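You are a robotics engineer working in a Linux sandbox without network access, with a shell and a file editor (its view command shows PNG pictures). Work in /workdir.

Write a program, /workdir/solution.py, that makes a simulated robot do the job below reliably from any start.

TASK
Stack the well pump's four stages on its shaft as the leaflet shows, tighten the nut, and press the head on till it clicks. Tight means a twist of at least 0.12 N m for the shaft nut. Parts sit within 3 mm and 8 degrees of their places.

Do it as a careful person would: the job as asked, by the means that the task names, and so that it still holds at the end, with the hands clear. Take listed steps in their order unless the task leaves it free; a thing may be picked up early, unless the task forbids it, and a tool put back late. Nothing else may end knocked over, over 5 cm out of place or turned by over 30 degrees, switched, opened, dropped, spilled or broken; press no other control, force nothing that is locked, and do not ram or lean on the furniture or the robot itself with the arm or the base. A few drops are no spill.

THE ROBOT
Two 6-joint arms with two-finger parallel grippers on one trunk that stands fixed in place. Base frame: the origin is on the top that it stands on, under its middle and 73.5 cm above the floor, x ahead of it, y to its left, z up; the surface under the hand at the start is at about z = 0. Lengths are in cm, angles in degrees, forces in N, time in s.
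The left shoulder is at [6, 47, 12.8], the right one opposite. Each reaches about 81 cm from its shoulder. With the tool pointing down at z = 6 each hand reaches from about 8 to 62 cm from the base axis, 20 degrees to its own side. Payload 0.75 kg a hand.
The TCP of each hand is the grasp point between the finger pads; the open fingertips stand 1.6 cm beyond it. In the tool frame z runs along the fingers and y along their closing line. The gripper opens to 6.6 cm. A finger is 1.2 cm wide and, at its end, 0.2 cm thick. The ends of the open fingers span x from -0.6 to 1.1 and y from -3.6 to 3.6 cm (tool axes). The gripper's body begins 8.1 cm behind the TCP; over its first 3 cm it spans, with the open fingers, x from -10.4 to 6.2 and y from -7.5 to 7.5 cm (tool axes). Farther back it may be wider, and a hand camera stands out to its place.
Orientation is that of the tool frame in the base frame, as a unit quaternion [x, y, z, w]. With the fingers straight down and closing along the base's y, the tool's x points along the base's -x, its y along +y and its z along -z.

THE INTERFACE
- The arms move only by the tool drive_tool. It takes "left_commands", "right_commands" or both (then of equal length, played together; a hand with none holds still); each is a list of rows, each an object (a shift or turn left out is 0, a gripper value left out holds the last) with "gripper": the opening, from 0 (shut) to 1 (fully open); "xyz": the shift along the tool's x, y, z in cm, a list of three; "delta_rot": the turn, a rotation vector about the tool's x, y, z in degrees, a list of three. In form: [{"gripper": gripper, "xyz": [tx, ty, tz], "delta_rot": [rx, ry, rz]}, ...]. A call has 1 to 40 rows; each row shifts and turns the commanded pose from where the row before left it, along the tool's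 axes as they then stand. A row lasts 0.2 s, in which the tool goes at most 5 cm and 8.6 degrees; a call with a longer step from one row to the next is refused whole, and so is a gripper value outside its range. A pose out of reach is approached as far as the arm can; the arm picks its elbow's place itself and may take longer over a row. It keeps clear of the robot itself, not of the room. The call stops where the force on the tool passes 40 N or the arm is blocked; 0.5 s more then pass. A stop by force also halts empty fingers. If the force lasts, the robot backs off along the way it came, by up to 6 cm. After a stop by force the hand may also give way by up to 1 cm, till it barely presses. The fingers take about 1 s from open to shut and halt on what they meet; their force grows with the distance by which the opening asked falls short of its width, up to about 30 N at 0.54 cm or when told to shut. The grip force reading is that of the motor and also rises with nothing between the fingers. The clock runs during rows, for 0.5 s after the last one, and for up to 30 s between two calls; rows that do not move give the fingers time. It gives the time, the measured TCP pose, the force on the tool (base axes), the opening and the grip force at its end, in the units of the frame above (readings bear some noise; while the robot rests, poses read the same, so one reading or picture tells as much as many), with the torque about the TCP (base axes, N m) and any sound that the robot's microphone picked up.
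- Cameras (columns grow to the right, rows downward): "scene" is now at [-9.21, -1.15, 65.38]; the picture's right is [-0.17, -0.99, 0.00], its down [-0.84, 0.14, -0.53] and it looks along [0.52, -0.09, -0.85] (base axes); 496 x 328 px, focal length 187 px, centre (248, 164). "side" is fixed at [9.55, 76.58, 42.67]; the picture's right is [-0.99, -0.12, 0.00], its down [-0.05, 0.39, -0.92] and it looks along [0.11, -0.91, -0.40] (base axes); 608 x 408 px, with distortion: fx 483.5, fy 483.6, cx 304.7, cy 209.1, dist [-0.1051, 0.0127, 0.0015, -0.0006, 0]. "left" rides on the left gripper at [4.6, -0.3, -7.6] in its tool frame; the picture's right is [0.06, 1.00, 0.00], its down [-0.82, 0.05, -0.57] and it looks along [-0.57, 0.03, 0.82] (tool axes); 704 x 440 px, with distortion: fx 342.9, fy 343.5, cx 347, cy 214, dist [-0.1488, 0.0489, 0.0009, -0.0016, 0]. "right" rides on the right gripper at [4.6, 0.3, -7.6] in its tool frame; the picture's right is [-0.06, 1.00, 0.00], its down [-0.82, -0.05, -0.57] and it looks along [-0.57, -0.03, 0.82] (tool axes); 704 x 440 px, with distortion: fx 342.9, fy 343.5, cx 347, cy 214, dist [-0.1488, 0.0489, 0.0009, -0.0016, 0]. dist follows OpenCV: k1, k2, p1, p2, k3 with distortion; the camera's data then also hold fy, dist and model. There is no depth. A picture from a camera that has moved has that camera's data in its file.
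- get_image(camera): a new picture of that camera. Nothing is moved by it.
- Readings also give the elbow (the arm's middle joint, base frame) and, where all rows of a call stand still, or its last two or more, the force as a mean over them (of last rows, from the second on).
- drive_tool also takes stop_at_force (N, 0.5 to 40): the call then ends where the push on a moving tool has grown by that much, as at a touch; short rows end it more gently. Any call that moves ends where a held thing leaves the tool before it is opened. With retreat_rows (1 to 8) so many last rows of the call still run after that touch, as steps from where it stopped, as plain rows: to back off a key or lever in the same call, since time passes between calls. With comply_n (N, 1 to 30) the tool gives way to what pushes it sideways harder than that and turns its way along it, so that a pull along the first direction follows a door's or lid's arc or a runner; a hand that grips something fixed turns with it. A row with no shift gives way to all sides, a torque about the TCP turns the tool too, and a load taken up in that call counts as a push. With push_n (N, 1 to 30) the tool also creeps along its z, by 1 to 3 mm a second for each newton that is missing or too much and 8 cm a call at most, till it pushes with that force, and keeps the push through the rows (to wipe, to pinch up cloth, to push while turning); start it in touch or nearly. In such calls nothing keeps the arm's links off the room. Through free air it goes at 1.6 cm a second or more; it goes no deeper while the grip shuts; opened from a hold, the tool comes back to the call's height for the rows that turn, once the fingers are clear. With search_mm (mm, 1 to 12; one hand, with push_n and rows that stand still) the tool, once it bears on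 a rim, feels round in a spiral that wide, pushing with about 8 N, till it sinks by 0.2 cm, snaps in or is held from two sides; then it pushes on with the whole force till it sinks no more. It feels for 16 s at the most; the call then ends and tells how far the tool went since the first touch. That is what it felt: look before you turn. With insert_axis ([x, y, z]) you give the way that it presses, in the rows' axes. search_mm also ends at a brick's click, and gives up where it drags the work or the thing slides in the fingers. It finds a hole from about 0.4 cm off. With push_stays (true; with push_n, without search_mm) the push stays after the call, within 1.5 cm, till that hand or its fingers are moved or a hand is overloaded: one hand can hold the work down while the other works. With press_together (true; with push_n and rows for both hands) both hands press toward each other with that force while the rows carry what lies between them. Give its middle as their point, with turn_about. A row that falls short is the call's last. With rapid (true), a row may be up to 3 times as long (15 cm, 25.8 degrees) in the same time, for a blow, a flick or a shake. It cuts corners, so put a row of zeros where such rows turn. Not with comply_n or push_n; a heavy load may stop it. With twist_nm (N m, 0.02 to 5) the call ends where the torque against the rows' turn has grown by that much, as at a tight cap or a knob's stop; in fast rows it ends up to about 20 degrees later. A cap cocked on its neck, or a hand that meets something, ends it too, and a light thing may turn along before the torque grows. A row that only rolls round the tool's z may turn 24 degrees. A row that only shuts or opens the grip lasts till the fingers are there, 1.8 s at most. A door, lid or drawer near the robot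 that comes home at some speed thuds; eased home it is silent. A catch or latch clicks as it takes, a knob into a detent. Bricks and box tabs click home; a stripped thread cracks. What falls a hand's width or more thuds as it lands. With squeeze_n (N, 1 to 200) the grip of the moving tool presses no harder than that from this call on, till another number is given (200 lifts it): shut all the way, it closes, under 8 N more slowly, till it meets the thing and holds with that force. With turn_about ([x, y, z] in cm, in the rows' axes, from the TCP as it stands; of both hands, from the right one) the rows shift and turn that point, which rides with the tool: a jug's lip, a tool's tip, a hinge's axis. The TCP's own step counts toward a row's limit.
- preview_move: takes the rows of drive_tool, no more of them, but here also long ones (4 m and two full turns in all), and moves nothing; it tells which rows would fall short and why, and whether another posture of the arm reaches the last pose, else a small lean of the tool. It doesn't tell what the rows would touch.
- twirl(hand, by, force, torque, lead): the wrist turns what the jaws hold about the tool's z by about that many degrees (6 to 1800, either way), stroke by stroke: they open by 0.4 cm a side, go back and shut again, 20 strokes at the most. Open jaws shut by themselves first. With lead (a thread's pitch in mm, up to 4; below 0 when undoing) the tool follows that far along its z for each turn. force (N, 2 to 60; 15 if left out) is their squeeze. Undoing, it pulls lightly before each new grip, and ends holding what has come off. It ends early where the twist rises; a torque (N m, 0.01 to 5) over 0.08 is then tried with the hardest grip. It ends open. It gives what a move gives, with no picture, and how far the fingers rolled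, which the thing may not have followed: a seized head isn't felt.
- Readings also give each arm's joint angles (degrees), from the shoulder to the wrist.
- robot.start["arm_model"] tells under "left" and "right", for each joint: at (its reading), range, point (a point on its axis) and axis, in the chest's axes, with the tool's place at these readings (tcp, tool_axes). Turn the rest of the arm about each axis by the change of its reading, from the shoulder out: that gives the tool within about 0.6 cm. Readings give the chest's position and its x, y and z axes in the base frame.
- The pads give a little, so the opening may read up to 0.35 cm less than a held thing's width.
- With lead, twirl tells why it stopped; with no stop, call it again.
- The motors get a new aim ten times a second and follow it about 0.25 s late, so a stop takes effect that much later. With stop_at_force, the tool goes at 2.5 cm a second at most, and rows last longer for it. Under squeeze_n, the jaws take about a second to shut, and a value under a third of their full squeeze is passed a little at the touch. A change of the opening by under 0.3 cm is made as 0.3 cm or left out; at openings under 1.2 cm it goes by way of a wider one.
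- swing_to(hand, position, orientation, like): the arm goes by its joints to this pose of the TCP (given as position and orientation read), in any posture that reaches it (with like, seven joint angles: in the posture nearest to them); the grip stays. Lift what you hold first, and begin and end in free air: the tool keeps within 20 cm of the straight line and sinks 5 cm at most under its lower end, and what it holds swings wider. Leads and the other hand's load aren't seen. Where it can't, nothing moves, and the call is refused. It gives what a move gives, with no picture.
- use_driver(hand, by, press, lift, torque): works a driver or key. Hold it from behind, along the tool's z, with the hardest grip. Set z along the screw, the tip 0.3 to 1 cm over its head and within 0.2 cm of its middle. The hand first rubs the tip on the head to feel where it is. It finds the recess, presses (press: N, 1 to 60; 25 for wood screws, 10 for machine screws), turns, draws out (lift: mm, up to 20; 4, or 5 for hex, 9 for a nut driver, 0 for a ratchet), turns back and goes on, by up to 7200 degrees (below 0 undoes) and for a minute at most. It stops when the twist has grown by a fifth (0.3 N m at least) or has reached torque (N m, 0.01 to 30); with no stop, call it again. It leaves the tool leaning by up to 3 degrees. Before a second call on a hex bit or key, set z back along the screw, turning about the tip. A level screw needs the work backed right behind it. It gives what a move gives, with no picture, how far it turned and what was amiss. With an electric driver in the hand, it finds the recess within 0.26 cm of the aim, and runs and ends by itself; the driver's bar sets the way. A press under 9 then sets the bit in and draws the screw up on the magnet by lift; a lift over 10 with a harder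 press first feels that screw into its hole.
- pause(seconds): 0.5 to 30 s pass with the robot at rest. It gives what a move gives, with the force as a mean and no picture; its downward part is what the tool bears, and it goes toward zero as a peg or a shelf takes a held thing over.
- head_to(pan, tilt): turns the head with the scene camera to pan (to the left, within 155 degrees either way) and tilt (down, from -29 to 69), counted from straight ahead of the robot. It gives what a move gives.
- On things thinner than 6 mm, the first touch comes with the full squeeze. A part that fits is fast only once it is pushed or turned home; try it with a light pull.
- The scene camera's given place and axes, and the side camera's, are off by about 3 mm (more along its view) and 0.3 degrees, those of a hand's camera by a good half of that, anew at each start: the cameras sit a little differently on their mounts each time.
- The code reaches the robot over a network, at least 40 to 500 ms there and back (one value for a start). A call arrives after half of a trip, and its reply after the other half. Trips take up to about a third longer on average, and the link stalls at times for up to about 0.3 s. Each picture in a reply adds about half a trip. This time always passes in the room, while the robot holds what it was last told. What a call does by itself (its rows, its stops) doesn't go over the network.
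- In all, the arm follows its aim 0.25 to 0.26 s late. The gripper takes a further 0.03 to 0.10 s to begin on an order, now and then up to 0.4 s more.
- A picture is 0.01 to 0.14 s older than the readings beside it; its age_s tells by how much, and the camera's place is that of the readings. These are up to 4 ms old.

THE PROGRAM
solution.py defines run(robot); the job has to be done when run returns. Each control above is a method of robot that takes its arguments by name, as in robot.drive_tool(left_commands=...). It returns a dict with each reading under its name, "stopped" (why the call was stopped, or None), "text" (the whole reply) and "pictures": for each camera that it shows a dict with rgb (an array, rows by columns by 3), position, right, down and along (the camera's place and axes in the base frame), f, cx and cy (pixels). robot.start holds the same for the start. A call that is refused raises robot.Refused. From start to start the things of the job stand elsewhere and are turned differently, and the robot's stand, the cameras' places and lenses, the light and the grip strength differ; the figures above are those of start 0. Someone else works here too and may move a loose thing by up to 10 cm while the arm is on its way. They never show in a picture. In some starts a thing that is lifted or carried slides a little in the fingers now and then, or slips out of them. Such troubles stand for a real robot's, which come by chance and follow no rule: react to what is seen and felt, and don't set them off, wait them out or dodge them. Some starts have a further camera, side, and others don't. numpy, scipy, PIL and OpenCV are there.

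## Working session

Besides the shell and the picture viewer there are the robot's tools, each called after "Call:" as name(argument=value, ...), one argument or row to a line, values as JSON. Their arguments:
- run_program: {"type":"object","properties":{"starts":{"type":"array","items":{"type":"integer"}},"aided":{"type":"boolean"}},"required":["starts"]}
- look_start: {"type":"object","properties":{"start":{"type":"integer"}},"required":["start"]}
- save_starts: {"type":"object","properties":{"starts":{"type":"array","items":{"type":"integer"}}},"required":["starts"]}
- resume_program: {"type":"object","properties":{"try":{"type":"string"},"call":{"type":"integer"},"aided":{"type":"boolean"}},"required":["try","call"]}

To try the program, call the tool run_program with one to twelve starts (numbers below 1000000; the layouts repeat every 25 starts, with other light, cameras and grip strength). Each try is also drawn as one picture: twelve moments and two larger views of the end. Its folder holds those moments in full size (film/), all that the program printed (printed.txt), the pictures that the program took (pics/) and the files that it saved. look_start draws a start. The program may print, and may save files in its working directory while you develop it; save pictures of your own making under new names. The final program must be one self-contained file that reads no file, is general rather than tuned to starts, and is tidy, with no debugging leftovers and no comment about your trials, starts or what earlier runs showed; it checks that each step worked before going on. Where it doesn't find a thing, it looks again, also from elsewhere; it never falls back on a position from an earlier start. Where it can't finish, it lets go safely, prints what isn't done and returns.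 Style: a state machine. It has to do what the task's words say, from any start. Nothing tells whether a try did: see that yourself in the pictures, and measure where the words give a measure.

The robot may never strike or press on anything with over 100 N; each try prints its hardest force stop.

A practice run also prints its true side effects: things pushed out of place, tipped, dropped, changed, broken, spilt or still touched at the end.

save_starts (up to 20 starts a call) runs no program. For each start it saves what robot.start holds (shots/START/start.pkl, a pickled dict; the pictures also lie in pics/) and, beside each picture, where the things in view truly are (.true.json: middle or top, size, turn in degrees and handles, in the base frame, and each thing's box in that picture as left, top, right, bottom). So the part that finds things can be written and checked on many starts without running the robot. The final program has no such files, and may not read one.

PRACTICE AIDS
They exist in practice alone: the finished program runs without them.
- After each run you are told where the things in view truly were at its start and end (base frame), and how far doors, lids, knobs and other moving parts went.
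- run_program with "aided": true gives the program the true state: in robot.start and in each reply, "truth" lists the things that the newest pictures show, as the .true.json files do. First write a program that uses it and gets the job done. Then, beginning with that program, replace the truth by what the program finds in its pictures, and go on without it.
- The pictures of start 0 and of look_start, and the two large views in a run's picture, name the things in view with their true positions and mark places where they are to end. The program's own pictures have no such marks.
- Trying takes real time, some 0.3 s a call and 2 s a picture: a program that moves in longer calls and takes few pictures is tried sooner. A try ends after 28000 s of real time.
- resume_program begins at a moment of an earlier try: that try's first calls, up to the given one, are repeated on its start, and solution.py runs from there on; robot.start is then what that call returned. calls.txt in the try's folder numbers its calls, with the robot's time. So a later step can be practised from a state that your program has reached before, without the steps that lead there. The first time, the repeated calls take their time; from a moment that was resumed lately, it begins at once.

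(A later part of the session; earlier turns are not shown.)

```bash
cd /workdir; cat src/60_room.py src/70_search.py
```

```text
# ---------------------------------------------------------------- room to move

# What stands on the table, in the pump's frame: x, y, half length, half width, rounding, height.
FLOORS = ([(0, 0, *TRAY, 0, TRAY_TOP), (0, 0, *PLATE, 0, PLATE_TOP), (-3, 31.5, 1.3, 0.4, 0, 2.0)]
          + [(x, y, 0, 0, 1.2, 1.8) for x in (-10, -0.8) for y in (14, 23.2)])
FIXTURES = (FLOORS + [(*(BOLT * corner), 0, 0, 0.5, BOLT_TOP) for corner in CORNERS]
            + [(0, y, 4.5, 0, 0.5, 4.8) for y in (-43.1, 43.1)]
            + [(8.8, y, 0, 0, 0.5, 1.9) for y in (12, 17, 22, 27)])
FAR = 5.0                       # things farther off than this are of no concern
# The gripper's body in the tool frame: rail, two cameras and neck.
HAND_BOXES = [((-3.3, -7.5, -11.3), (3.0, 7.5, -7.9)), ((3.0, -0.9, -9.5), (6.2, 0.9, -7.3)),
              ((-11.5, -2.6, -14.8), (-5.7, 2.6, -10.0)), ((-5.7, -3.0, -22.0), (2.5, 3.0, -11.3))]
# Sections of a finger: z, x from and to, y from and to, margin to keep.
FINGER_SECTIONS = np.array([[1.6, -0.14, 0.76, 0, 0.27, 0.0], [-2.0, -1.45, 1.6, 0.36, 1.75, 0.2],
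                            [-5.5, -2.8, 2.8, 0.7, 2.9, 0.4], [-7.9, -2.8, 2.8, 0.9, 3.2, 0.5]])


def floor_at(pump, point):
    """Height of what a part with its middle over this point rests on."""
    p = np.abs(pump.pose.inverse(point)[:2] - np.array(FLOORS)[:, :2])
    return max([0.0] + [height for (_, _, *half, rounding, height), offset in zip(FLOORS, p)
                        if np.linalg.norm(np.maximum(offset - half, 0)) < rounding + (0.6 if height > TRAY_TOP else 0.01)])


@lru_cache(maxsize=None)
def hand_cloud(opening):
    """Points on the hand in the tool frame, each with the margin that it is to keep."""
    points = []
    for low, high in HAND_BOXES:
        grid = np.stack(np.meshgrid(*[np.linspace(a, b, int((b - a) / 1.3) + 2) for a, b in zip(low, high)]), -1)
        skin = grid[np.any(np.isclose(grid, low) | np.isclose(grid, high), -1)]
        points += [(*p, 0.7) for p in skin]
    for z in 1.6 - 9.5 * np.linspace(0, 1, 13) ** 1.5:
        _, x0, x1, y0, y1, margin = [np.interp(-z, -FINGER_SECTIONS[:, 0], c) for c in FINGER_SECTIONS.T]
        points += [(x, side * (y + opening / 2), z, margin)
                   for x in np.linspace(x0, x1, 3) for y in (y0, y1) for side in (-1, 1)]
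    return np.array(points)


class Room:
    """What the arms have to keep clear of: the fixtures, the pump, the robot and the loose parts."""

    def __init__(self, pump, arms, parts):
        posts = FIXTURES + [(0, 0, 0, 0, BARREL, pump.shoulder + 0.4), (0, 0, 0, 0, 0.58, SHAFT_TOP)]
        round_ones = [(np.zeros(3), 6.5, 70)] + [(arm.shoulder, r, h) for arm in arms for r, h in ((11, 8), (8, 19))]
        for part in parts:
            cloud = part.pose(part.kind.cloud())
            round_ones.append((part.middle, np.hypot(*(cloud - part.middle)[:, :2].T).max(), cloud[:, 2].max()))
        posts += [(*pump.pose.inverse(p)[:2], 0, 0, radius, height) for p, radius, height in round_ones]
        self.posts, self.frame, self.leaflet_frame = np.array(posts), pump.pose.inverse, pump.leaflet.inverse

    def gaps(self, points):
        """Distance of each point from the nearest thing; negative inside it."""
        p, posts = self.frame(points), self.posts
        posts = posts[np.all(np.abs(posts[:, :2] - p[:, :2].mean(0))
                             < posts[:, 2:4] + posts[:, 4:5] + np.ptp(p[:, :2], axis=0) + FAR, 1)
                      & (posts[:, 5] > p[:, 2].min() - FAR)]
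        beyond = np.abs(p[:, None, :2] - posts[:, :2]) - posts[:, 2:4]
        side = np.hypot(*np.maximum(beyond, 0).T).T + np.minimum(beyond.max(2), 0) - posts[:, 4]
        above = p[:, 2:] - posts[:, 5]
        gaps = np.hypot(np.maximum(side, 0), np.maximum(above, 0)) + np.minimum(np.maximum(side, above), 0)
        x, y, z = self.leaflet_frame(points).T
        leaflet = np.maximum(z * np.sin(LEAFLET_LEAN) - x * np.cos(LEAFLET_LEAN), np.abs(y) - LEAFLET_HALF_WIDTH) - 0.3
        return np.min([gaps.min(1, initial=FAR), leaflet, z], 0)

    def clearances(self, arm, q, opening, load=None):
        """Room left round the fingertips with their load, and round the rest of the arm."""
        cloud, tool = hand_cloud(round(opening, 1)), arm.tool_at(q)
        gaps, tips = self.gaps(tool(cloud[:, :3])) - cloud[:, 3], cloud[:, 2] > -1
        elbow, wrist, _ = arm.chain(q)
        body = min(gaps[~tips].min(), self.gaps(np.linspace(wrist, elbow, 12)[:7]).min() - 3.0)
        if load is not None:
            return min(gaps[tips].min(), self.gaps(tool(load)).min()), body
        return gaps[tips].min(), body

    def route(self, arm, goal, opening, load=None):
        """Joint waypoints from where the arm is to `goal` that keep clear of everything."""
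        def clearance(q):
            return min(self.clearances(arm, q, opening, load))

        def shortfall(path):
            """By how much a way passes things closer than is comfortable."""
            worst = 0.0
            for a, b in zip(path, path[1:]):
                for q in np.linspace(a, b, int(travel_time(a, b) / (2.2 * DEG)) + 2)[1:]:
                    here, gap = arm.tool_at(q).p, clearance(q)
                    wanted = min([1.8] + [room - 0.15 + 0.2 * dist(here, end) for end, room in ends])
                    worst = max(worst, wanted - gap if gap > min(wanted, 0.2) - 0.2 else np.inf)
                    if worst >= best[0]:
                        return worst
            return worst

        def travel_time(a, b):
            return np.abs((a - b) * vec(1, 1, 1, 0.5, 0.5, 0.3)).max()
        start = arm.joints
        ends = [(arm.tool_at(q).p, clearance(q)) for q in (start, goal)]
        paths = [[start] + [arm.raised(q, h) for q, h in ((start, first), (goal, second)) if h > arm.tool_at(q).p[2] + 1]
                 + [goal] for first in (0, 11, 17, 24, 28) for second in (0, 11, 17, 24, 28)]
        best = np.inf, None
        for path in sorted(paths, key=lambda path: sum(map(travel_time, path, path[1:]))):
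            lack = shortfall(path)
            if lack < best[0]:
                best = lack, path[1:]
            if lack < 0.1:
                break
        if best[1] is None:
            raise Trouble(f"no clear way for the {arm.side} arm")
        return best[1]


# ---------------------------------------------------------------- grasps

LOOK_BACK = 5.0                 # how far the hand stands back from a grasp to look at the part
HOVER = SHAFT_TOP + 2.5         # height of a part's foot while it is lined up with the shaft


@dataclass
class Grasp:
    arm: Arm
    held: Pose                  # the part in the tool frame
    upended: bool               # a lying part is taken with its foot as its top
    spin: float                 # how the part is turned on the shaft
    opening: float

    def tool_on(self, part):
        return (part.pose * part.kind.upended if self.upended else part.pose) * self.held.inverse


def stood_back(tool, by=LOOK_BACK):
    return tool.shifted(-by * tool.axis)


def posture_cost(room, arm, poses, opening):
    """How awkward some tool poses are; infinite if one is out of reach or touches anything."""
    postures = [arm.solve(pose, spare=0.5) for pose in poses]
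    if any(q is None for q in postures):
        return np.inf
    cost = 0.0
    for q in postures:
        tips, body = room.clearances(arm, q, opening)
        if tips < -0.3 or body < 0:
            return np.inf
        stretch = dist(arm.chain(q)[1], arm.shoulder)
        cost = max(cost, 0.3 * q[3] ** 2 + 0.15 * q[5] ** 2 + (max(stretch - 54, 0) / 5) ** 2
                   + 8 * max(25 * DEG - q[4], 0) + 12 * max(0.3 - tips, 0) + 1.5 * max(1 - body, 0))
    return cost


def plan_grasp(room, pump, arms, part, seat, near=None):
    """The least awkward way to take a part and set it on the shaft; `near` favours a tool pose."""
    kind = part.kind
    opening = min(kind.width + 1.1, JAW)

    def tool_in_part(spin, tilt, grip):
        axes = hand_axes(spin * DEG, tilt * DEG)
        return Pose(grip * UP - axes @ PAD, axes)

    @lru_cache(maxsize=None)
    def placing_cost(arm, heading, tilt, grip):
        tools = [Pose(pump.at(z), pump.pose.R) * tool_in_part(heading, tilt, grip) for z in (seat + 1.0, HOVER)]
        return posture_cost(room, arm, tools + [stood_back(tools[0], 4)], opening)

    if part.lying:
        level = heading_of(part.pose.R[2, :2]) / DEG
        ways = [(3 + (abs(tilt) - 45) / 20, upended, (-level if upended else level) + side, tilt, kind.height / 2)
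                for upended in (False, True) for side in (0, 180) for tilt in (-65, -55, -45, 45, 55, 65)]
    else:
        grip = kind.grip if floor_at(pump, part.middle) > TRAY_TOP else max(kind.grip, -0.03)
        ways = [(((tilt - 16) / 22) ** 2 + 7 * higher, False, spin, tilt, grip + higher)
                for spin in range(0, 360, 60 if kind.gripped_by_flats else 15)
                for tilt in (-40, -20, 0, 10, 16, 22, 28, 32, 36, 40, 44, 48, 52)
                for higher in ((0, 0.3) if kind.rolls else (0,))]
    options = []
    for cost, upended, spin, tilt, grip in ways:
        grasp = Grasp(None, tool_in_part(spin, tilt, grip).inverse, upended, 0.0, opening)
        tool = grasp.tool_on(part)
        if near:
            cost += 1.5 * np.linalg.norm(rot_vector(tool.R @ near.R.T))
        options += [(cost, arm, grasp, tool, spin, tilt, grip) for arm in arms if arm.solve(tool) is not None]
    best = np.inf, None
    for cost, arm, grasp, tool, spin, tilt, grip in sorted(options, key=lambda option: option[0]):
        if cost >= best[0]:
            break
        headings = range(spin % 60, 360, 60) if kind.keyed else range(0, 360, 15)
        placing, heading = min((placing_cost(arm, heading, tilt, grip), heading) for heading in headings)
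        if cost + placing < best[0]:
            cost += placing + posture_cost(room, arm, [tool, stood_back(tool), tool.shifted(3 * UP)], opening)
            sight = np.linspace(stood_back(tool)(arm.camera_mount().p), part.middle + kind.height / 2 * UP, 20)
            cost += 4 * max(1 - room.gaps(sight[:-4]).min(), 0)
            if cost < best[0]:
                best = cost, replace(grasp, arm=arm, spin=(heading - spin) * DEG)
    return best


# ---------------------------------------------------------------- finding parts

CELL, SEARCH_LEVEL = 0.1, 3.0   # grid and height of the top view in which parts are sought
CONVINCING = 0.38               # least score of a part that is believed


def ring_kernel(inner, outer):
    """Weights that sum up, round a ring, how well the edges run along it."""
    x, y = np.meshgrid(*2 * [CELL * np.arange(-int(outer / CELL), int(outer / CELL) + 1)], indexing="ij")
    ring = (inner <= np.hypot(x, y)) & (np.hypot(x, y) <= outer)
    return ring * np.exp(2j * np.arctan2(y, x)) / ring.sum()


def round_things(view, middle, reach, large):
    """Pixels at which something round of the given size lies within `reach` of a point."""
    x, y = np.meshgrid(*2 * [np.arange(-reach - 3, reach + 3, CELL)], indexing="ij")
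    local = view.pose.inverse(np.stack([x + middle[0], y + middle[1], np.full_like(x, SEARCH_LEVEL)], -1))
    pixels = view.pixels(local.astype(np.float32))
    shown = view.shows(pixels) & (np.linalg.norm(local, axis=-1) < np.minimum(2 * local[..., 2], 45))
    top = cv2.GaussianBlur(np.log(view.sample(view.light, pixels) + 0.04), (0, 0), 1.0)
    slope = cv2.Scharr(top, -1, 0, 1) + 1j * cv2.Scharr(top, -1, 1, 0)
    grain, contrast = shown * (slope ** 2).sum(2), shown * (np.abs(slope) ** 2).sum(2)
    edges, *one_way = [cv2.GaussianBlur(np.float32(share / (contrast + 4)), (0, 0), 0.6 / CELL)
                       for share in (contrast, grain.real, grain.imag)]
    crossing = edges - np.hypot(*one_way)       # nil along a straight edge
    rim, apart, least = ((2.35, 3.05), 41, 0.08) if large else ((0.5, 1.0), 17, 0.26)
    roundness = sum(cv2.filter2D(np.float32(half(grain / (contrast + 1))), -1, half(ring_kernel(*rim)))
                    for half in (np.real, np.imag))
    peaks = (roundness > 0.24) & (roundness == cv2.dilate(roundness, np.ones((apart, apart))))
    return pixels[peaks & shown & (crossing > least) & (np.hypot(x, y) < reach)]


def spots_above_floor(view, pump, pixel, height):
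    """The points that a pixel may show, given their height above the table or whatever else is under them."""
    spots = {floor: view.ground(pixel, floor + height)[0] for floor in {0.0} | {top for *_, top in FLOORS}}
    return [spot for floor, spot in spots.items()
            if any(floor_at(pump, spot + shift) == floor for shift in level_shifts(0.4, 0.4))] or [spots[TRAY_TOP]]


def resting_poses(kind, view, pump, pixel):
    """The ways in which a part that shows at a pixel may rest there."""
    poses = [Pose(spot - kind.wall * UP) for spot in spots_above_floor(view, pump, pixel, kind.wall)]
    spot = view.ground(pixel, TRAY_TOP / 2 + kind.wall)[0]
    inside = pump.on_tray(spot)
    if kind.large and -4.2 < inside < 0.8:
        inward = unit(vec(*[pump.on_tray(spot + 0.1 * e) - inside for e in np.eye(3)]))
        lean = np.arctan2(TRAY_TOP, kind.radius + np.clip(-inside - 0.6, 0, kind.radius))
        R = rot(lean * np.cross(inward, UP))
        top = view.ground(pixel, kind.radius * np.sin(lean) + kind.wall * np.cos(lean))[0]
        poses.append(Pose(top - kind.wall * R[:, 2], R))
    for middle in spots_above_floor(view, pump, pixel, kind.width / 2) if kind.rolls else []:
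        for R in (rot_z(a * DEG) @ rot_y(np.pi / 2) @ rot_z(np.pi / 2) for a in range(0, 180, 15)):
            poses.append(Pose(middle - kind.height / 2 * R[:, 2], R))
    return poses


def identify(view, pump, pixel, kinds):
    """The part that best explains what a picture shows at a pixel."""
    guesses = []
    for kind in kinds:
        options = [Part(kind, pose) for pose in resting_poses(kind, view, pump, pixel)]
        for part in options:
            part.slide(view, 1.0 if kind.large else 0.6)
        for lying in (False, True):
            guesses += sorted((part for part in options if part.lying == lying), key=lambda part: -part.score)[:2]
    for part in guesses:
        part.score -= part.off_colour(view)
    guesses = sorted(guesses, key=lambda part: -part.score)[:4]
    for part in guesses:
        part.locate(view)
    return max(guesses, key=lambda part: part.score)


def distinct(parts):
    """Of parts that overlap, keeps the large before the small and then the most convincing."""
    kept = []
    for part in sorted(parts, key=lambda part: (not part.kind.large, -part.score)):
        if not any(part.overlaps(other) for other in kept):
            kept.append(part)
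    return kept


def mask_fixtures(view, pump):
    """Leaves out the fixed things that could pass for parts."""
    shapes = [cylinder(0.8, pump.shoulder, SHAFT_TOP + 0.3), cylinder(BARREL + 0.2, PLATE_TOP, pump.shoulder + 0.4)]
    shapes += [np.concatenate([cylinder(rounding + 0.3, TRAY_TOP, height, (x + end, y)) for end in (-length, length)])
               for x, y, length, _, rounding, height in FIXTURES[len(FLOORS):]]
    shapes += [cylinder(0.8, z - 1, z, corner * size) for corner in CORNERS
               for size, z in ((TRAY, TRAY_TOP), (PLATE, PLATE_TOP))]
    for shape in shapes:
        view.mask(pump.pose(shape))
    for side in (-1, 1):
        view.mask(pump.leaflet(cylinder(0.9, 0, 1, (0.6, side * (LEAFLET_HALF_WIDTH - 0.5)))))


def find_parts(view, pump, room, middle, reach):
    """The loose parts that a picture shows within `reach` of a point; `room` holds only what is fixed."""
    parts = []
    for large in (True, False):
        for part in parts:
            view.mask(part.pose(part.kind.cloud(0.3)))
        for pixel in round_things(view, middle, reach, large):
            if room.gaps(np.linspace(view.ground(pixel, SEARCH_LEVEL)[0], view.pose.p, 40)).min() > -0.3:
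                part = identify(view, pump, pixel, [kind for kind in KINDS if kind.large == large])
                if part.score > CONVINCING and room.gaps(part.middle[None])[0] > -0.1:
                    parts.append(part)
    return distinct(parts)


def find_on_shaft(view, pump, kind, seat):
    """A part that sits on the shaft at its seat or has stuck above it, or None."""
    if seat + kind.height < HEX_TOP:
        view.mask(pump.pose(cylinder(0.62, seat + kind.height + 0.3, HEX_TOP)))
    for low, high, least in ((seat - 0.3, seat + 1.0, 0.35), (seat + 1.0, SHAFT_TOP + 0.3, 0.5)):
        part = Part(kind, Pose(pump.at(low), pump.pose.R))
        part.best_of(view, [Pose(pump.at(z), pump.pose.R @ rot_z(spin * DEG)) for z in np.arange(low, high, 0.1)
                            for spin in range(0, 60 if kind.hexagon else 1, 6)], 1.5)
        part.refine(view, part.pose, Pose(part.pose.p), (0.06, 0.06, 0.2, 2 * DEG, 2 * DEG, 5 * DEG))
        part.score -= part.off_colour(view) * (3 if kind is WASHER else 1)    # the bush has the washer's outline
        if part.score > least:
            return part
    return None
```

```bash
cd /workdir; cat src/80_job.py
```

```text
# ---------------------------------------------------------------- the job

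# Looks at the pump that calibrate an arm: turn from the arm's bearing, tilt of the tool, its height,
# and how far the line of sight lies below and beside the fingers (degrees and cm).
CALIBRATION_LOOKS = [(0, 15, 25, 18, 0), (45, 10, 24, 12, 8), (-45, 10, 24, 12, -8),
                     (-30, 35, 23, 15, 10), (30, 35, 23, 15, -10), (0, 0, 23, 22, 0)]
PATIENCE = 9                    # setbacks with one part before the job is given up
NUT_FREE, NUT_LIGHT = 2.5, 1.22     # openings that clear the nut and that hold it lightly
NUT_TWIST = 0.2                 # N m to which the nut is tightened
STROKE = 240 * DEG


class Job:
    """The state machine: each state is a method that returns the next one."""

    def __init__(self, robot):
        self.robot = robot
        self.arms = [Arm(robot, "right"), Arm(robot, "left")]
        self.pump = None
        self.loose = []             # parts known to lie about
        self.done = 0               # number of parts that are in place
        self.setbacks = 0           # with the present part
        self.fastened = False       # the present part has been tightened or has clicked
        self.gripping = False
        self.part = self.grasp = None
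        self.taken_at = None        # the tool's pose where the part was picked up
        self.axis = None            # where the working arm sees the shaft
        self.search_from = None

    # -- helpers

    @property
    def kind(self):
        return STACK[self.done][0]

    @property
    def seat(self):
        return STACK[self.done][1]

    @property
    def arm(self):
        return self.grasp.arm

    @property
    def held(self):
        return self.arm.tool * self.grasp.held

    @property
    def holding(self):
        return self.gripping and self.kind.width - 0.55 < self.arm.opening < self.kind.width + 0.35

    def at_shaft(self, point):
        return dist(point[:2], self.pump.pose.p[:2]) < 1.5

    def needed(self, kind):
        return sum(other is kind for other, _ in STACK[self.done:])

    def known(self, kind):
        return sorted((part for part in self.loose if part.kind is kind), key=lambda part: -part.score)

    def room(self, without=None):
        return Room(self.pump, self.arms, [part for part in self.loose if part is not without])

    def note_parts(self, view, middle, reach):
        """Adds what a picture shows near a point to the known parts, and drops the unconvincing ones."""
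        found = find_parts(view, self.pump, Room(self.pump, self.arms, []), middle, reach)
        self.loose = distinct([part for part in self.loose + found if part.score > CONVINCING])
        self.loose = [part for kind in KINDS for part in self.known(kind)[:self.needed(kind) + 1]]

    def go(self, arm, goal, jaws=None, load=None):
        """Takes an arm to a tool pose by a clear way."""
        q = arm.through([goal])[0]
        opening = max(arm.opening, jaws or 0)
        arm.follow(self.room().route(arm, q, opening, load), 1.0 if load is None else 0.7, jaws, still=2)
        arm.trim()

    @staticmethod
    def parking(arm):
        out = np.sign(arm.shoulder[1]) * 10 * DEG
        return Pose(arm.shoulder * vec(1, 1, 0) + rot_z(out) @ vec(24, 0, 25), hand_axes(out, 0))

    def make_way_for(self, arm):
        for other in self.arms:
            if other is not arm and dist(other.tool.p, self.parking(other).p) > 5:
                self.go(other, self.parking(other))

    def look_at(self, arm, target, turn, tilt, height, below, beside=0):
        """A picture of a point from the nearest viewpoint to the given one that the arm can take."""
        for lean in range(tilt, 56, 5):
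            axes = hand_axes(arm.bearing(target) + turn * DEG, lean * DEG)
            ray = axes @ vec(-np.sin(below * DEG), np.tan(beside * DEG), np.cos(below * DEG))
            mount = axes @ arm.camera_mount().p
            goal = Pose(target + ray * (height + mount[2] - target[2]) / ray[2] - mount, axes)
            if posture_cost(self.room(), arm, [goal], JAW) < np.inf:
                self.make_way_for(arm)
                self.go(arm, goal, JAW)
                return arm.look()
        return None

    def tool_for(self, foot, spin=0.0):
        """The tool pose that holds the part upright on the shaft's axis with its foot at a height."""
        return Pose(self.axis + foot * UP, self.pump.pose.R @ rot_z(self.grasp.spin + spin)) * self.grasp.held.inverse

    def lift_off_shaft(self):
        self.arm.glide(self.arm.tool.shifted(max(HOVER - self.held.p[2], 0) * UP), pace=0.25)

    def let_go(self):
        arm = self.arm
        arm.follow([arm.joints], still=0)
        arm.set_jaws(self.grasp.opening, still=1)
        self.gripping = False
        if arm.solve(stood_back(arm.tool)) is None:
            arm.follow([arm.raised(arm.joints, arm.tool.p[2] + LOOK_BACK)], 0.5, still=2)
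        else:
            arm.glide(stood_back(arm.tool), pace=0.5, still=2)
        arm.trim()

    def setback(self, why, then):
        print(f"Step {self.done + 1}, {self.kind.name}: {why}")
        self.setbacks += 1
        return then if self.setbacks <= PATIENCE else self.give_up

    def advance(self, state):
        """Runs one state and returns the next."""
        try:
            return state()
        except (Trouble, self.robot.Refused) as trouble:
            if state in (self.finish, self.give_up):
                print(f"The arms could not be parked: {trouble}")
                return None
            return self.setback(trouble, self.recover)

    # -- states: finding the way about

    def clear_view(self):
        for arm in self.arms:
            arm.rest()
            arm.follow([arm.raised(arm.joints, 25)] + arm.through([self.parking(arm)]))
        return self.seek_pump

    def seek_pump(self):
        for pan, tilt in ((0, 55), (-12, 50), (12, 60)):
            self.robot.head_to(pan=pan, tilt=tilt)
            self.pump = find_pump(View(self.robot.get_image(camera="scene")["pictures"]["scene"]))
            if self.pump:
                return self.calibrate
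        raise Trouble("the pump was not found")

    def calibrate(self):
        for arm in self.arms:
            arm.sightings = []
            for look in 2 * CALIBRATION_LOOKS:
                if len(arm.sightings) == len(CALIBRATION_LOOKS):
                    break
                view = self.look_at(arm, self.pump.at(4), *look)
                if view and not arm.finger_fit:
                    arm.find_fingers(view)
                if view and arm.finger_fit:
                    self.pump.sight(arm, view, max(7 / (1 + 0.8 * len(arm.sightings)), 1) * DEG)
            if len(arm.sightings) < 4:
                raise Trouble(f"the {arm.side} arm could not be calibrated")
        self.search_from = self.pump.pose(vec(8, 14, 0))
        return self.survey

    def survey(self):
        """Looks over the table, outward from one place, till all the parts still needed are known."""
        self.grasp = None
        spots = self.pump.pose(np.mgrid[-26:23:4, -54:55:4, 2.5:3].reshape(3, -1).T)
        spots = spots[Room(self.pump, self.arms, []).gaps(spots) > 0.5]
        sides = np.sign(spots[:, 1] - self.pump.pose.p[1] / 2)
        order = np.linalg.norm(spots - self.search_from, axis=1)
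        order += 60 * (sides != sides[np.argmin(order)]) + 150 * (self.pump.on_tray(spots) < -3)
        spots, sides, unseen = spots[np.argsort(order)], sides[np.argsort(order)], np.ones(len(spots), bool)
        turn = (0, 30, -30)[self.setbacks % 3]
        while unseen.any() and any(len(self.known(kind)) < self.needed(kind) for kind in KINDS):
            first = np.argmax(unseen)
            unseen[first] = False
            view = self.look_at(self.arms[int(sides[first] > 0)], spots[first], turn, -10, 23, 20)
            if view:
                rings = view.project(spots[:, None] + arc(3.2, 0, 10)[:, 0])
                unseen &= ((view.shows(rings).mean(1) < 0.85) | (np.linalg.norm(spots - view.pose.p, axis=1) > 38)
                           | (np.linalg.norm(spots - spots[first], axis=1) > 21))
                mask_fixtures(view, self.pump)
                self.note_parts(view, spots[first], 24)
        if not self.known(self.kind):
            return self.setback("it was not found", self.survey)
        return self.choose

    # -- states: fetching a part

    def choose(self):
        if not self.known(self.kind):
            return self.survey
        plans = []
        for part in self.known(self.kind):
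            cost, grasp = plan_grasp(self.room(part), self.pump, self.arms, part, self.seat)
            plans.append((cost + 10 * max(0.55 - part.score, 0), grasp, part))
        _, self.grasp, self.part = min(plans, key=lambda plan: plan[0])
        self.search_from = self.part.middle
        if self.grasp is None:
            self.loose = [part for part in self.loose if part.kind is not self.kind
                          and dist(part.middle, self.search_from) > 8]
            return self.setback("it cannot be reached", self.survey)
        self.make_way_for(self.arm)
        return self.inspect

    def inspect(self):
        """Looks at the part from just behind the grasp, till the grasp needs no more change."""
        for _ in range(3):
            self.go(self.arm, stood_back(self.grasp.tool_on(self.part)), JAW)
            view = self.arm.look()
            mask_fixtures(view, self.pump)
            self.part.slide(view, 1.0)
            self.part.locate(view)
            self.note_parts(view, self.part.middle, 8)
            there = [part for part in self.known(self.kind) if dist(part.middle, self.part.middle) < 2.5]
            if not there:
                return self.setback("it is not where it was", self.survey)
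            self.part = there[0]
            _, grasp = plan_grasp(self.room(self.part), self.pump, [self.arm], self.part, self.seat, self.arm.tool)
            if grasp is None:
                return self.setback("this arm cannot take it", self.choose)
            self.grasp = grasp
            change = stood_back(grasp.tool_on(self.part)).offset_from(self.arm.tool)
            if np.linalg.norm(change[:3]) < 2 and np.linalg.norm(change[3:]) < 16 * DEG:
                break
        return self.pick

    def pick(self):
        arm, kind, grasp = self.arm, self.kind, self.grasp
        tool = grasp.tool_on(self.part)
        self.loose = [part for part in self.loose if part is not self.part]
        near = stood_back(tool, min(kind.height - kind.grip + 0.8, 2.2))
        arm.glide(near, jaws=grasp.opening, still=2)
        arm.trim()
        arm.settle(near, PAD, 0.12, 0.25, tries=3)
        arm.glide(tool, pace=0.2)
        if arm.tool(PAD)[2] - tool(PAD)[2] > 0.55:
            raise Trouble("the fingers met something beside it")
        arm.trim()
        arm.settle(tool, PAD, 0.18, 0.18, tries=2)
        arm.set_jaws(0, still=1)
        self.gripping = True
        if not self.holding:
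            raise Trouble("the fingers missed it")
        grasp.held = arm.tool.inverse * (self.part.pose * kind.upended if grasp.upended else self.part.pose)
        grasp.held.p[1] = 0
        if self.at_shaft(self.held.p):
            self.lift_off_shaft()
        else:
            self.taken_at = arm.tool
            arm.glide(arm.tool.shifted(3 * UP))
        arm.trim()
        return self.carry

    def carry(self):
        self.axis = self.pump.pose.p
        self.go(self.arm, self.tool_for(HOVER), load=self.grasp.held(self.kind.cloud()))
        return self.line_up

    # -- states: fitting a part

    def line_up(self):
        """Measures the part in the fingers and the shaft's tip in one picture."""
        arm = self.arm
        view = arm.look()
        self.part.pose = self.held
        self.part.locate_held(view, arm.tool)
        if not self.holding or self.part.score < 0.35:
            raise Trouble("it is not in the fingers as it was")
        self.grasp.held = arm.tool.inverse * self.part.pose
        self.axis = self.pump.find_tip(view, lambda points: self.part.hides(points, view))
        return self.hang_washer if self.kind is WASHER else self.lower

    def lower(self):
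        """Feels the part down the shaft in short steps."""
        arm, landing = self.arm, LANDING.get(self.kind, self.seat)
        arm.glide(self.tool_for(SHAFT_TOP + 1.0))
        arm.trim()
        arm.settle(self.tool_for(SHAFT_TOP + 0.5), self.grasp.held.p, 0.06, 0.25)
        wiggles = 0
        while wiggles < 4:
            start = self.held.p[2]
            goal = max(start - (1.0 if start > HEX_TOP - 0.8 else 2.0), landing - 0.8)
            arm.glide(self.tool_for(goal), pace=0.25)
            height = self.held.p[2]
            if height < landing + (0.3 if wiggles or self.kind in LANDING else 0.15):
                return self.press if self.kind is HEAD else self.release
            if start - height < 0.25:
                wiggles += 1
                self.wiggle()
        raise Trouble("it does not go down the shaft")

    def wiggle(self):
        """Bears down lightly on a widening spiral, twisting a keyed part to and fro."""
        height = self.held.p[2] - 0.6
        self.arm.glide(*[self.tool_for(height, self.kind.keyed * a * np.sin(a) * 0.8 * DEG)
                         .shifted(0.03 * a * vec(np.cos(a), np.sin(a), 0)) for a in np.linspace(0, 4 * np.pi, 17)],
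                       pace=0.12)

    def hang_washer(self):
        """Lands the washer aslant on the tip and draws it across, so that its hole catches."""
        arm, upright = self.arm, self.tool_for(SHAFT_TOP)
        side = unit(upright.R[:, 1] * vec(1, 1, 0))

        def tool(rise, along, across, lean):
            washer = Pose(self.axis + (SHAFT_TOP + rise) * UP + along * np.cross(side, UP) + across * side,
                          rot(-lean * DEG * side) @ upright.R @ self.grasp.held.R)
            return washer * self.grasp.held.inverse
        for across in (0, 0.15, -0.15, 0.07, -0.07):
            arm.glide(tool(1.0, -0.2, across, 11))
            arm.trim()
            arm.settle(tool(0.45, -0.2, across, 11), self.grasp.held.p, 0.08, 0.15, tries=3)
            arm.glide(tool(-0.2, -0.2, across, 11), tool(-0.4, 0.15, across, 11), tool(-0.8, 0, 0, 6), pace=0.06)
            if self.held.p[2] < SHAFT_TOP - 0.35:
                return self.release
        raise Trouble("it does not go over the tip")

    def press(self):
        """Pushes the head down harder and harder, keeping it over the shaft so that it does not cock."""
        arm, start, crown = self.arm, self.arm.joints, self.grasp.held(HEAD.grip * UP)
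        rocking = [rot_z(a * DEG) @ vec(6, 0, 0) - 22 * UP for a in range(0, 360, 90)]
        arm.heard, sideways = "", np.zeros(3)
        for force in [-newtons * UP for newtons in range(5, 24, 3)] + rocking:
            if not force[:2].any():
                sideways = np.clip(sideways - 15 * (arm.tool(crown) - self.axis) * vec(1, 1, 0), -7, 7)
            arm.push(start, crown, force + sideways)
            self.fastened = "snap" in arm.heard or "click" in arm.heard
            if self.fastened:
                break
        return self.release

    def release(self):
        self.let_go()
        return self.check

    def check(self):
        """Looks, if need be from several sides, whether the part sits where it should."""
        kind, seen = self.kind, None
        for turn in (None, 25, -25):
            view = self.arm.look() if turn is None else self.look_at(self.arm, self.pump.at(self.seat + 2), turn, 20, 26, 15)
            part = view and find_on_shaft(view, self.pump, kind, self.seat)
            if not part:
                continue
            self.part = seen = part
            rise = part.pose.p[2] - self.seat
            if kind is NUT and not self.fastened and part.pose.p[2] < LANDING[NUT] + 0.25:
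                return self.tighten
            if rise < 0.25 and part.lean < (4 if kind.large else 8) * DEG and (self.fastened or kind not in LANDING):
                return self.next_part
        if seen is None:
            self.search_from = self.pump.pose.p
            return self.setback("it is not on the shaft", self.survey)
        return self.setback("it is not home", self.retake)

    def spanner(self, spin, point, height):
        """An arm, and its poses above and on the nut, with a point of the tool on the shaft's axis.

        The fingers stand as upright as the arm's reach allows, on two flats, and rolled well back.
        """
        def tool(arm, heading, tilt, z):
            R = turn_onto(-UP, hand_axes(arm.bearing(self.axis), tilt * DEG)[:, 2]) @ hand_axes(heading, 0)
            return Pose(self.axis + z * UP - R @ point, R)
        for tilt in range(0, 15, 2):
            options = []
            for arm in self.arms:
                for heading in spin + DEG * np.arange(0, 360, 60):
                    poses = tool(arm, heading, tilt + 8 * bool(tilt), SHAFT_TOP + 2.2), tool(arm, heading, tilt, height)
                    above, on = [arm.solve(pose) for pose in poses]
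                    if above is not None and on is not None:
                        options.append((abs(on[5] + STROKE / 2) + (arm is not self.arm), arm, *poses))
            if options:
                return min(options, key=lambda option: option[0])[1:]
        raise Trouble("the nut cannot be reached from above")

    def straddle_nut(self, spin, point, height):
        """Sets the open fingers on both sides of the nut; returns the tool's pose there."""
        arm, above, tool = self.spanner(spin, point, height)
        self.grasp = replace(self.grasp, arm=arm)
        self.make_way_for(arm)
        self.go(arm, above, NUT_FREE + 1)
        arm.glide(tool, pace=0.2, jaws=NUT_FREE + 0.5)
        arm.trim()
        arm.settle(tool, point, 0.08, 0.15, tries=4)
        return tool

    def tighten(self):
        """Runs the nut down in light strokes till it seats."""
        point, self.axis = PAD * UP, self.pump.pose.p
        tool = self.straddle_nut(heading_of(self.part.pose.R[:, 0]), point, self.part.pose.p[2] + 0.5)
        for _ in range(13):
            if not self.arm.roll(STROKE, 1.0, NUT_LIGHT, twist=0.1):
                return self.torque_up
            self.arm.roll(-STROKE, 1.0, NUT_FREE)
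            tool = tool.shifted(-min(0.08, tool(point)[2] - self.seat - 0.4) * UP)
            self.arm.settle(tool, point, 0.15, 0.25, tries=2)
        raise Trouble("it does not seat")

    def torque_up(self):
        """Takes the seated nut in the middle of the pads with the full grip and turns till it is tight."""
        spin = heading_of(self.arm.tool.R[:, 1]) - np.pi / 2
        self.let_go()
        self.straddle_nut(spin, PAD, self.seat + 0.4)
        self.arm.set_jaws(0, still=1)
        self.fastened = not self.arm.roll(60 * DEG, 0.12, 0, twist=NUT_TWIST)
        self.let_go()
        return self.check if self.fastened else self.setback("it is not tight yet", self.check)

    def next_part(self):
        if self.kind.radius == BARREL:
            self.pump.shoulder = self.seat + self.kind.wall
        if self.done + 1 == len(STACK):
            return self.finish
        self.done, self.setbacks, self.fastened, self.grasp = self.done + 1, 0, False, None
        return self.choose

    def finish(self):
        print("The pump is assembled.")
        self.make_way_for(None)

    # -- states: putting things right

    def recover(self):
        """Goes on according to where the part in work is now."""
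        if self.search_from is None:
            return self.clear_view
        if self.grasp is None:
            return self.survey
        arm = self.arm
        arm.follow([arm.joints], still=2)
        at_shaft = self.at_shaft(arm.tool(PAD))
        if self.holding:
            if at_shaft:
                self.lift_off_shaft()
            return self.carry if self.setbacks % 3 else self.put_back
        self.search_from = arm.tool(PAD)
        self.loose = [part for part in self.loose if part is not self.part]
        self.let_go()
        return self.check if at_shaft else self.survey

    def retake(self):
        """Prepares to lift a part that has stuck on the shaft and to fit it afresh."""
        self.fastened = False
        if self.kind is NUT and self.part.pose.p[2] < LANDING[NUT] + 0.25:
            return self.tighten
        _, grasp = plan_grasp(self.room(), self.pump, self.arms, self.part, self.seat, self.arm.tool)
        if grasp is None:
            raise Trouble("it cannot be taken off again")
        self.grasp = grasp
        self.make_way_for(self.arm)
        self.go(self.arm, stood_back(grasp.tool_on(self.part)), JAW)
        return self.pick

    def put_back(self):
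        """Sets the part down where it was taken, to take it afresh."""
        self.go(self.arm, self.taken_at.shifted(3 * UP), load=self.grasp.held(self.kind.cloud()))
        self.arm.glide(self.taken_at, pace=0.2)
        self.let_go()
        self.search_from = self.taken_at(PAD)
        return self.survey

    def give_up(self):
        print("Not done: " + ", ".join(kind.name for kind, _ in STACK[self.done:]) + ".")
        if self.grasp and self.holding:
            if self.at_shaft(self.held.p):
                self.lift_off_shaft()
            self.put_back()
        elif self.grasp:
            self.let_go()
        if self.pump:
            self.make_way_for(None)


def run(robot):
    job = Job(robot)
    state = job.clear_view
    while state:
        state = job.advance(state)
```

```bash
cd /workdir; cat dev/common.py dev/f.py dev/r.py res.sh build.sh env.py ed.py
```

```text
import pickle, time, io, traceback, os
np.set_printoptions(suppress=True, linewidth=200)
KINDS_T={'stage impeller':IMPELLER,'steel spacer':SPACER,'stage diffuser':DIFFUSER,'bronze bush':BUSH,'bearing spider':SPIDER,'shaft washer':WASHER,'shaft nut':NUT}
class Proxy:
    def __init__(s,robot,n=0,start=None):
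        s._r=robot; s.n=n; s.start=start or robot.start; s.Refused=robot.Refused; s.last=robot.start
    def __getattr__(s,name):
        f=getattr(s._r,name)
        def g(**k):
            s.n+=1
            r=f(**k); s.last=r
            t=r.get('text','')
            if r.get('stopped') or 'short' in t or r.get('sound') or 'sound' in t or 'hear' in t: print('   !call',s.n,name,r.get('stopped'),'|',t[:130].replace('\n',' '),'|',[l for l in t.split('\n') if 'sound' in l or 'hear' in l or 'short' in l][:3])
            return r
        return g
class Pk(pickle.Pickler):
    def persistent_id(s,o):
        if isinstance(o,Proxy) or type(o).__name__=='Fake': return 'robot'
        if isinstance(o,Kind): return 'g:'+o.name.upper()
        if isinstance(o,type) and globals().get(o.__name__) is o and o.__module__==Job.__module__: return 'g:'+o.__name__
class Upk(pickle.Unpickler):
    def persistent_load(s,i): return s.robot if i=='robot' else globals()[i[2:]]
def dump(o,path):
    with open(path,'wb') as f: Pk(f).dump(o)
def undump(path,robot=None):
    u=Upk(open(path,'rb')); u.robot=robot; return u.load()
LOG=[]; NOW={}
_look=Arm.look
def look(self):
    v=_look(self); j=NOW.get('job')
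    LOG.append(dict(state=NOW.get('state'),done=j.done,n=self.robot.n,side=self.side,joints=v.joints,opening=v.opening,errors=self.errors.copy(),open=v.open>0,
        pic=dict(rgb=v.rgb,f=v.focal[0],fy=v.focal[1],cx=v.centre[0],cy=v.centre[1],dist=v.lens,position=v.pose.p,right=v.pose.R[:,0],down=v.pose.R[:,1],along=v.pose.R[:,2]),
        tool=self.tool,pump=j.pump.pose,leaflet=j.pump.leaflet,part=j.part and Part(j.part.kind,j.part.pose),held=j.grasp and j.grasp.held,truth=self.reply.get('truth')))
    return v
Arm.look=look
def true_parts(T):
    parts=[]
    for t in T:
        k=KINDS_T.get(t['name'],HEAD); c=np.array(t['centre']); tilt=t['tilt']
        R=rot_z(t['yaw']*DEG)
        if 60<tilt<120: R=rot_y(-np.pi/2)
        elif 3<tilt<60: R=rot_y(tilt*DEG*np.sign(c[0]-35))@R
        parts.append(Part(k,Pose(c-R[:,2]*k.height/2,R)))
    return parts
def near_truth(job,p):
    T=[t for t in job.robot.last.get('truth') or [] if KINDS_T.get(t['name'],HEAD) is job.part.kind]
    if not T: return ''
    t=min(T,key=lambda t:dist(t['centre'],p)); return f"truth {t['centre']} yaw {t['yaw']} tilt {t['tilt']}"
def report(job,name,nxt):
    P=job.part; g=job.grasp
    if name=='survey': print('   ',' '.join('%s%s(%.1f,%.1f,%.1f)%.2f'%(p.kind.name[:3],'L'*int(p.lying),*p.middle,p.score) for p in job.loose),'looks',sum(l['state']=='survey' for l in LOG))
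    if name=='calibrate': print('   pump',job.pump.pose.p.round(2),[(len(a.sightings),(a.errors[:6]/DEG).round(1),a.errors[6:9].round(1)) for a in job.arms])
    if not g or not P: return
    if name in ('inspect','line_up','check'):
        print('  ',P.kind.name,g.arm.side,'mid',P.middle.round(2),'yaw %.0f lean %.1f sc %.2f'%(heading_of(P.pose.R[:,0])/DEG,P.lean/DEG,P.score),
              'tooltilt %.0f'%(np.arctan2(-g.held.R[0,2],-g.held.R[2,2])/DEG), *(('axis',(job.axis-job.pump.pose.p).round(2),'pad',g.held.inverse(PAD).round(2)) if name=='line_up' else ('rise %.2f'%(P.pose.p[2]-job.seat),) if name=='check' else ()))
    if name=='pick': print('   open',job.arm.opening,'force',job.arm.reply[job.arm.side+'_finger_force'],'pad in part',g.held.inverse(PAD).round(2))
def spy(cls,name,after):
    f=getattr(cls,name)
    def g(self,*a,**k):
        try: return f(self,*a,**k)
        finally: after(self,*a,**k)
    g.__name__=name; setattr(cls,name,g)
def foot(): j=NOW['job']; return (j.held.p-j.axis).round(2)
spy(Arm,'glide',lambda s,*a,**k: NOW['state'] in('lower','hang_washer') and print('    %s'%('g' if len(a)<4 else 'WIGGLE'),foot(),s.opening))
spy(Arm,'push',lambda s,q,p,f: print('    push',f.round(1),foot(),'lean %.1f'%(np.arccos(NOW['job'].held.axis[2])/DEG),s.heard))
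_rest=Arm.rest
def rest(s):
    if NOW.get('state')!='clear_view': print('    before rest: M',s.reply[s.side+'_moment'],'F',s.reply[s.side+'_ft_force'],'q5 %.1f'%(s.joints[5]/DEG),s.opening)
    _rest(s)
Arm.rest=rest
spy(Arm,'roll',lambda s,a,*r,**k: a>0 and print('    roll',(s.tool(PAD*UP)-NOW['job'].axis).round(2),'q5 %.0f'%(s.joints[5]/DEG),s.opening,s.reply[s.side+'_finger_force'],s.reply[s.side+'_moment']))
def dev_loop(job,state,stop=lambda job,name:False):
    NOW['job']=job; t0=time.time(); short=[]; _sb=Job.setback
    def sb(s,why,then): short.append('%d%s/%s: %s'%(s.done,s.kind.name[:3],NOW['state'],str(why)[:70])); return _sb(s,why,then)
    Job.setback=sb
    try:
        while state:
            name=state.__name__; NOW['state']=name
            for a in job.arms: a.reply={k:v for k,v in a.reply.items() if k!='pictures'}
            if name in('choose','lower','hang_washer','tighten','torque_up','recover','survey','pick'): dump((job,name,job.robot.n),'ck_%04d_%s_%d.pkl'%(job.robot.n,name,job.done))
            if stop(job,name): break
            print('[%d] t=%.0f real=%.0f %s %d'%(job.robot.n,job.robot.last.get('t',0),time.time()-t0,name,job.done))
            state=job.advance(state); report(job,name,state)
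    except Exception: print(traceback.format_exc()[-900:])
    for l in LOG: l['pic']['rgb']=cv2.imencode('.png',l['pic']['rgb'])[1]; l['open']=np.packbits(l['open'])
    dump(LOG,'log.pkl'); print('END done',job.done,'real %.0f'%(time.time()-t0),short)
def resume(robot,path):
    px=Proxy(robot); job,name,n=undump(path,px); px.n=n; job.robot=px
    return job,getattr(job,name)
def run(robot):
    job=Job(Proxy(robot)); dev_loop(job,job.clear_view)
def run(robot):
    job,state=resume(robot,CK)
    dev_loop(job,state,STOP)
#!/bin/bash
# res.sh <ck path> <stop expr> [dev file]
cd /workdir; printf "CK='%s'\nSTOP=lambda j,n: %s\n" "/workdir/$1" "$2" > dev/_p.py; ./build.sh dev/common.py dev/_p.py ${3:-dev/r.py}
#!/bin/bash
cd /workdir; cat src/*.py "$@" > solution.py; python3 -c "import ast;ast.parse(open('solution.py').read())"; wc -l solution.py
import sys,glob
exec(''.join(open(f).read() for f in sorted(glob.glob('/workdir/src/*.py'))))
exec(open('/workdir/dev/common.py').read())
from fake import Fake
from tools import *; from dbg import *
def mkview(l):
    if l['pic']['rgb'].ndim<3: l['pic']['rgb']=cv2.imdecode(l['pic']['rgb'],1); l['open']=np.unpackbits(l['open']).reshape(440,704)
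    v=View(l['pic']); v.open=l['open'].astype(np.float32); return v
def show(v,P,half=None,scale=3,extra=None):
    half=half or int(400/scale/1.0/ 1)
    im,box=crop(v,P.middle,half,scale)
    overlay(v,P.edges(v)[:,0],scale,box,im=im)
    if extra is not None: overlay(v,extra,scale,box,color=(0,255,0),im=im)
    return im
from tr import truth
import collections
Y0={s:y for y,ss in {-15:(14,22),-10:(0,1,2,3,5,7,9,17,20,21,23,24),-5:(16,),0:(4,8,10,11,12,13,15,18),5:(6,19)}.items() for s in ss}
def all_truth(LL,s):
    T={}
    for t in [t for l in LL for t in l['truth'] or []]:
        if t['name'] in KINDS_T or t['name']=='discharge head': T[t['name'],tuple(np.round(t['centre']))]=t
    P=true_parts(T.values()); off=LL[-1]['pump']*Pose(-vec(35.2,Y0[s%25],0))
    for p in P: p.pose=off*p.pose
    return P
R0=Fake(0); arms=[Arm(R0,'right'),Arm(R0,'left')]
def mkpump(l,s):
    if 'leaflet' in l: return Pump(l['pump'],l['leaflet'])
    p=find_pump(View(Fake(s%25).start['pictures']['scene'])); return Pump(l['pump'],l['pump']*p.pose.inverse*p.leaflet)
def sub(f,*pairs):
    f='/workdir/'+f; s=open(f).read()
    for a,b in zip(pairs[::2],pairs[1::2]):
        assert a in s,(f,a)
        s=s.replace(a,b)
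    open(f,'w').write(s)
def between(f,a,b,new):
    f='/workdir/'+f; s=open(f).read(); i=s.index(a); j=s.index(b,i) if b else len(s)
    open(f,'w').write(s[:i]+new+s[j:])
```

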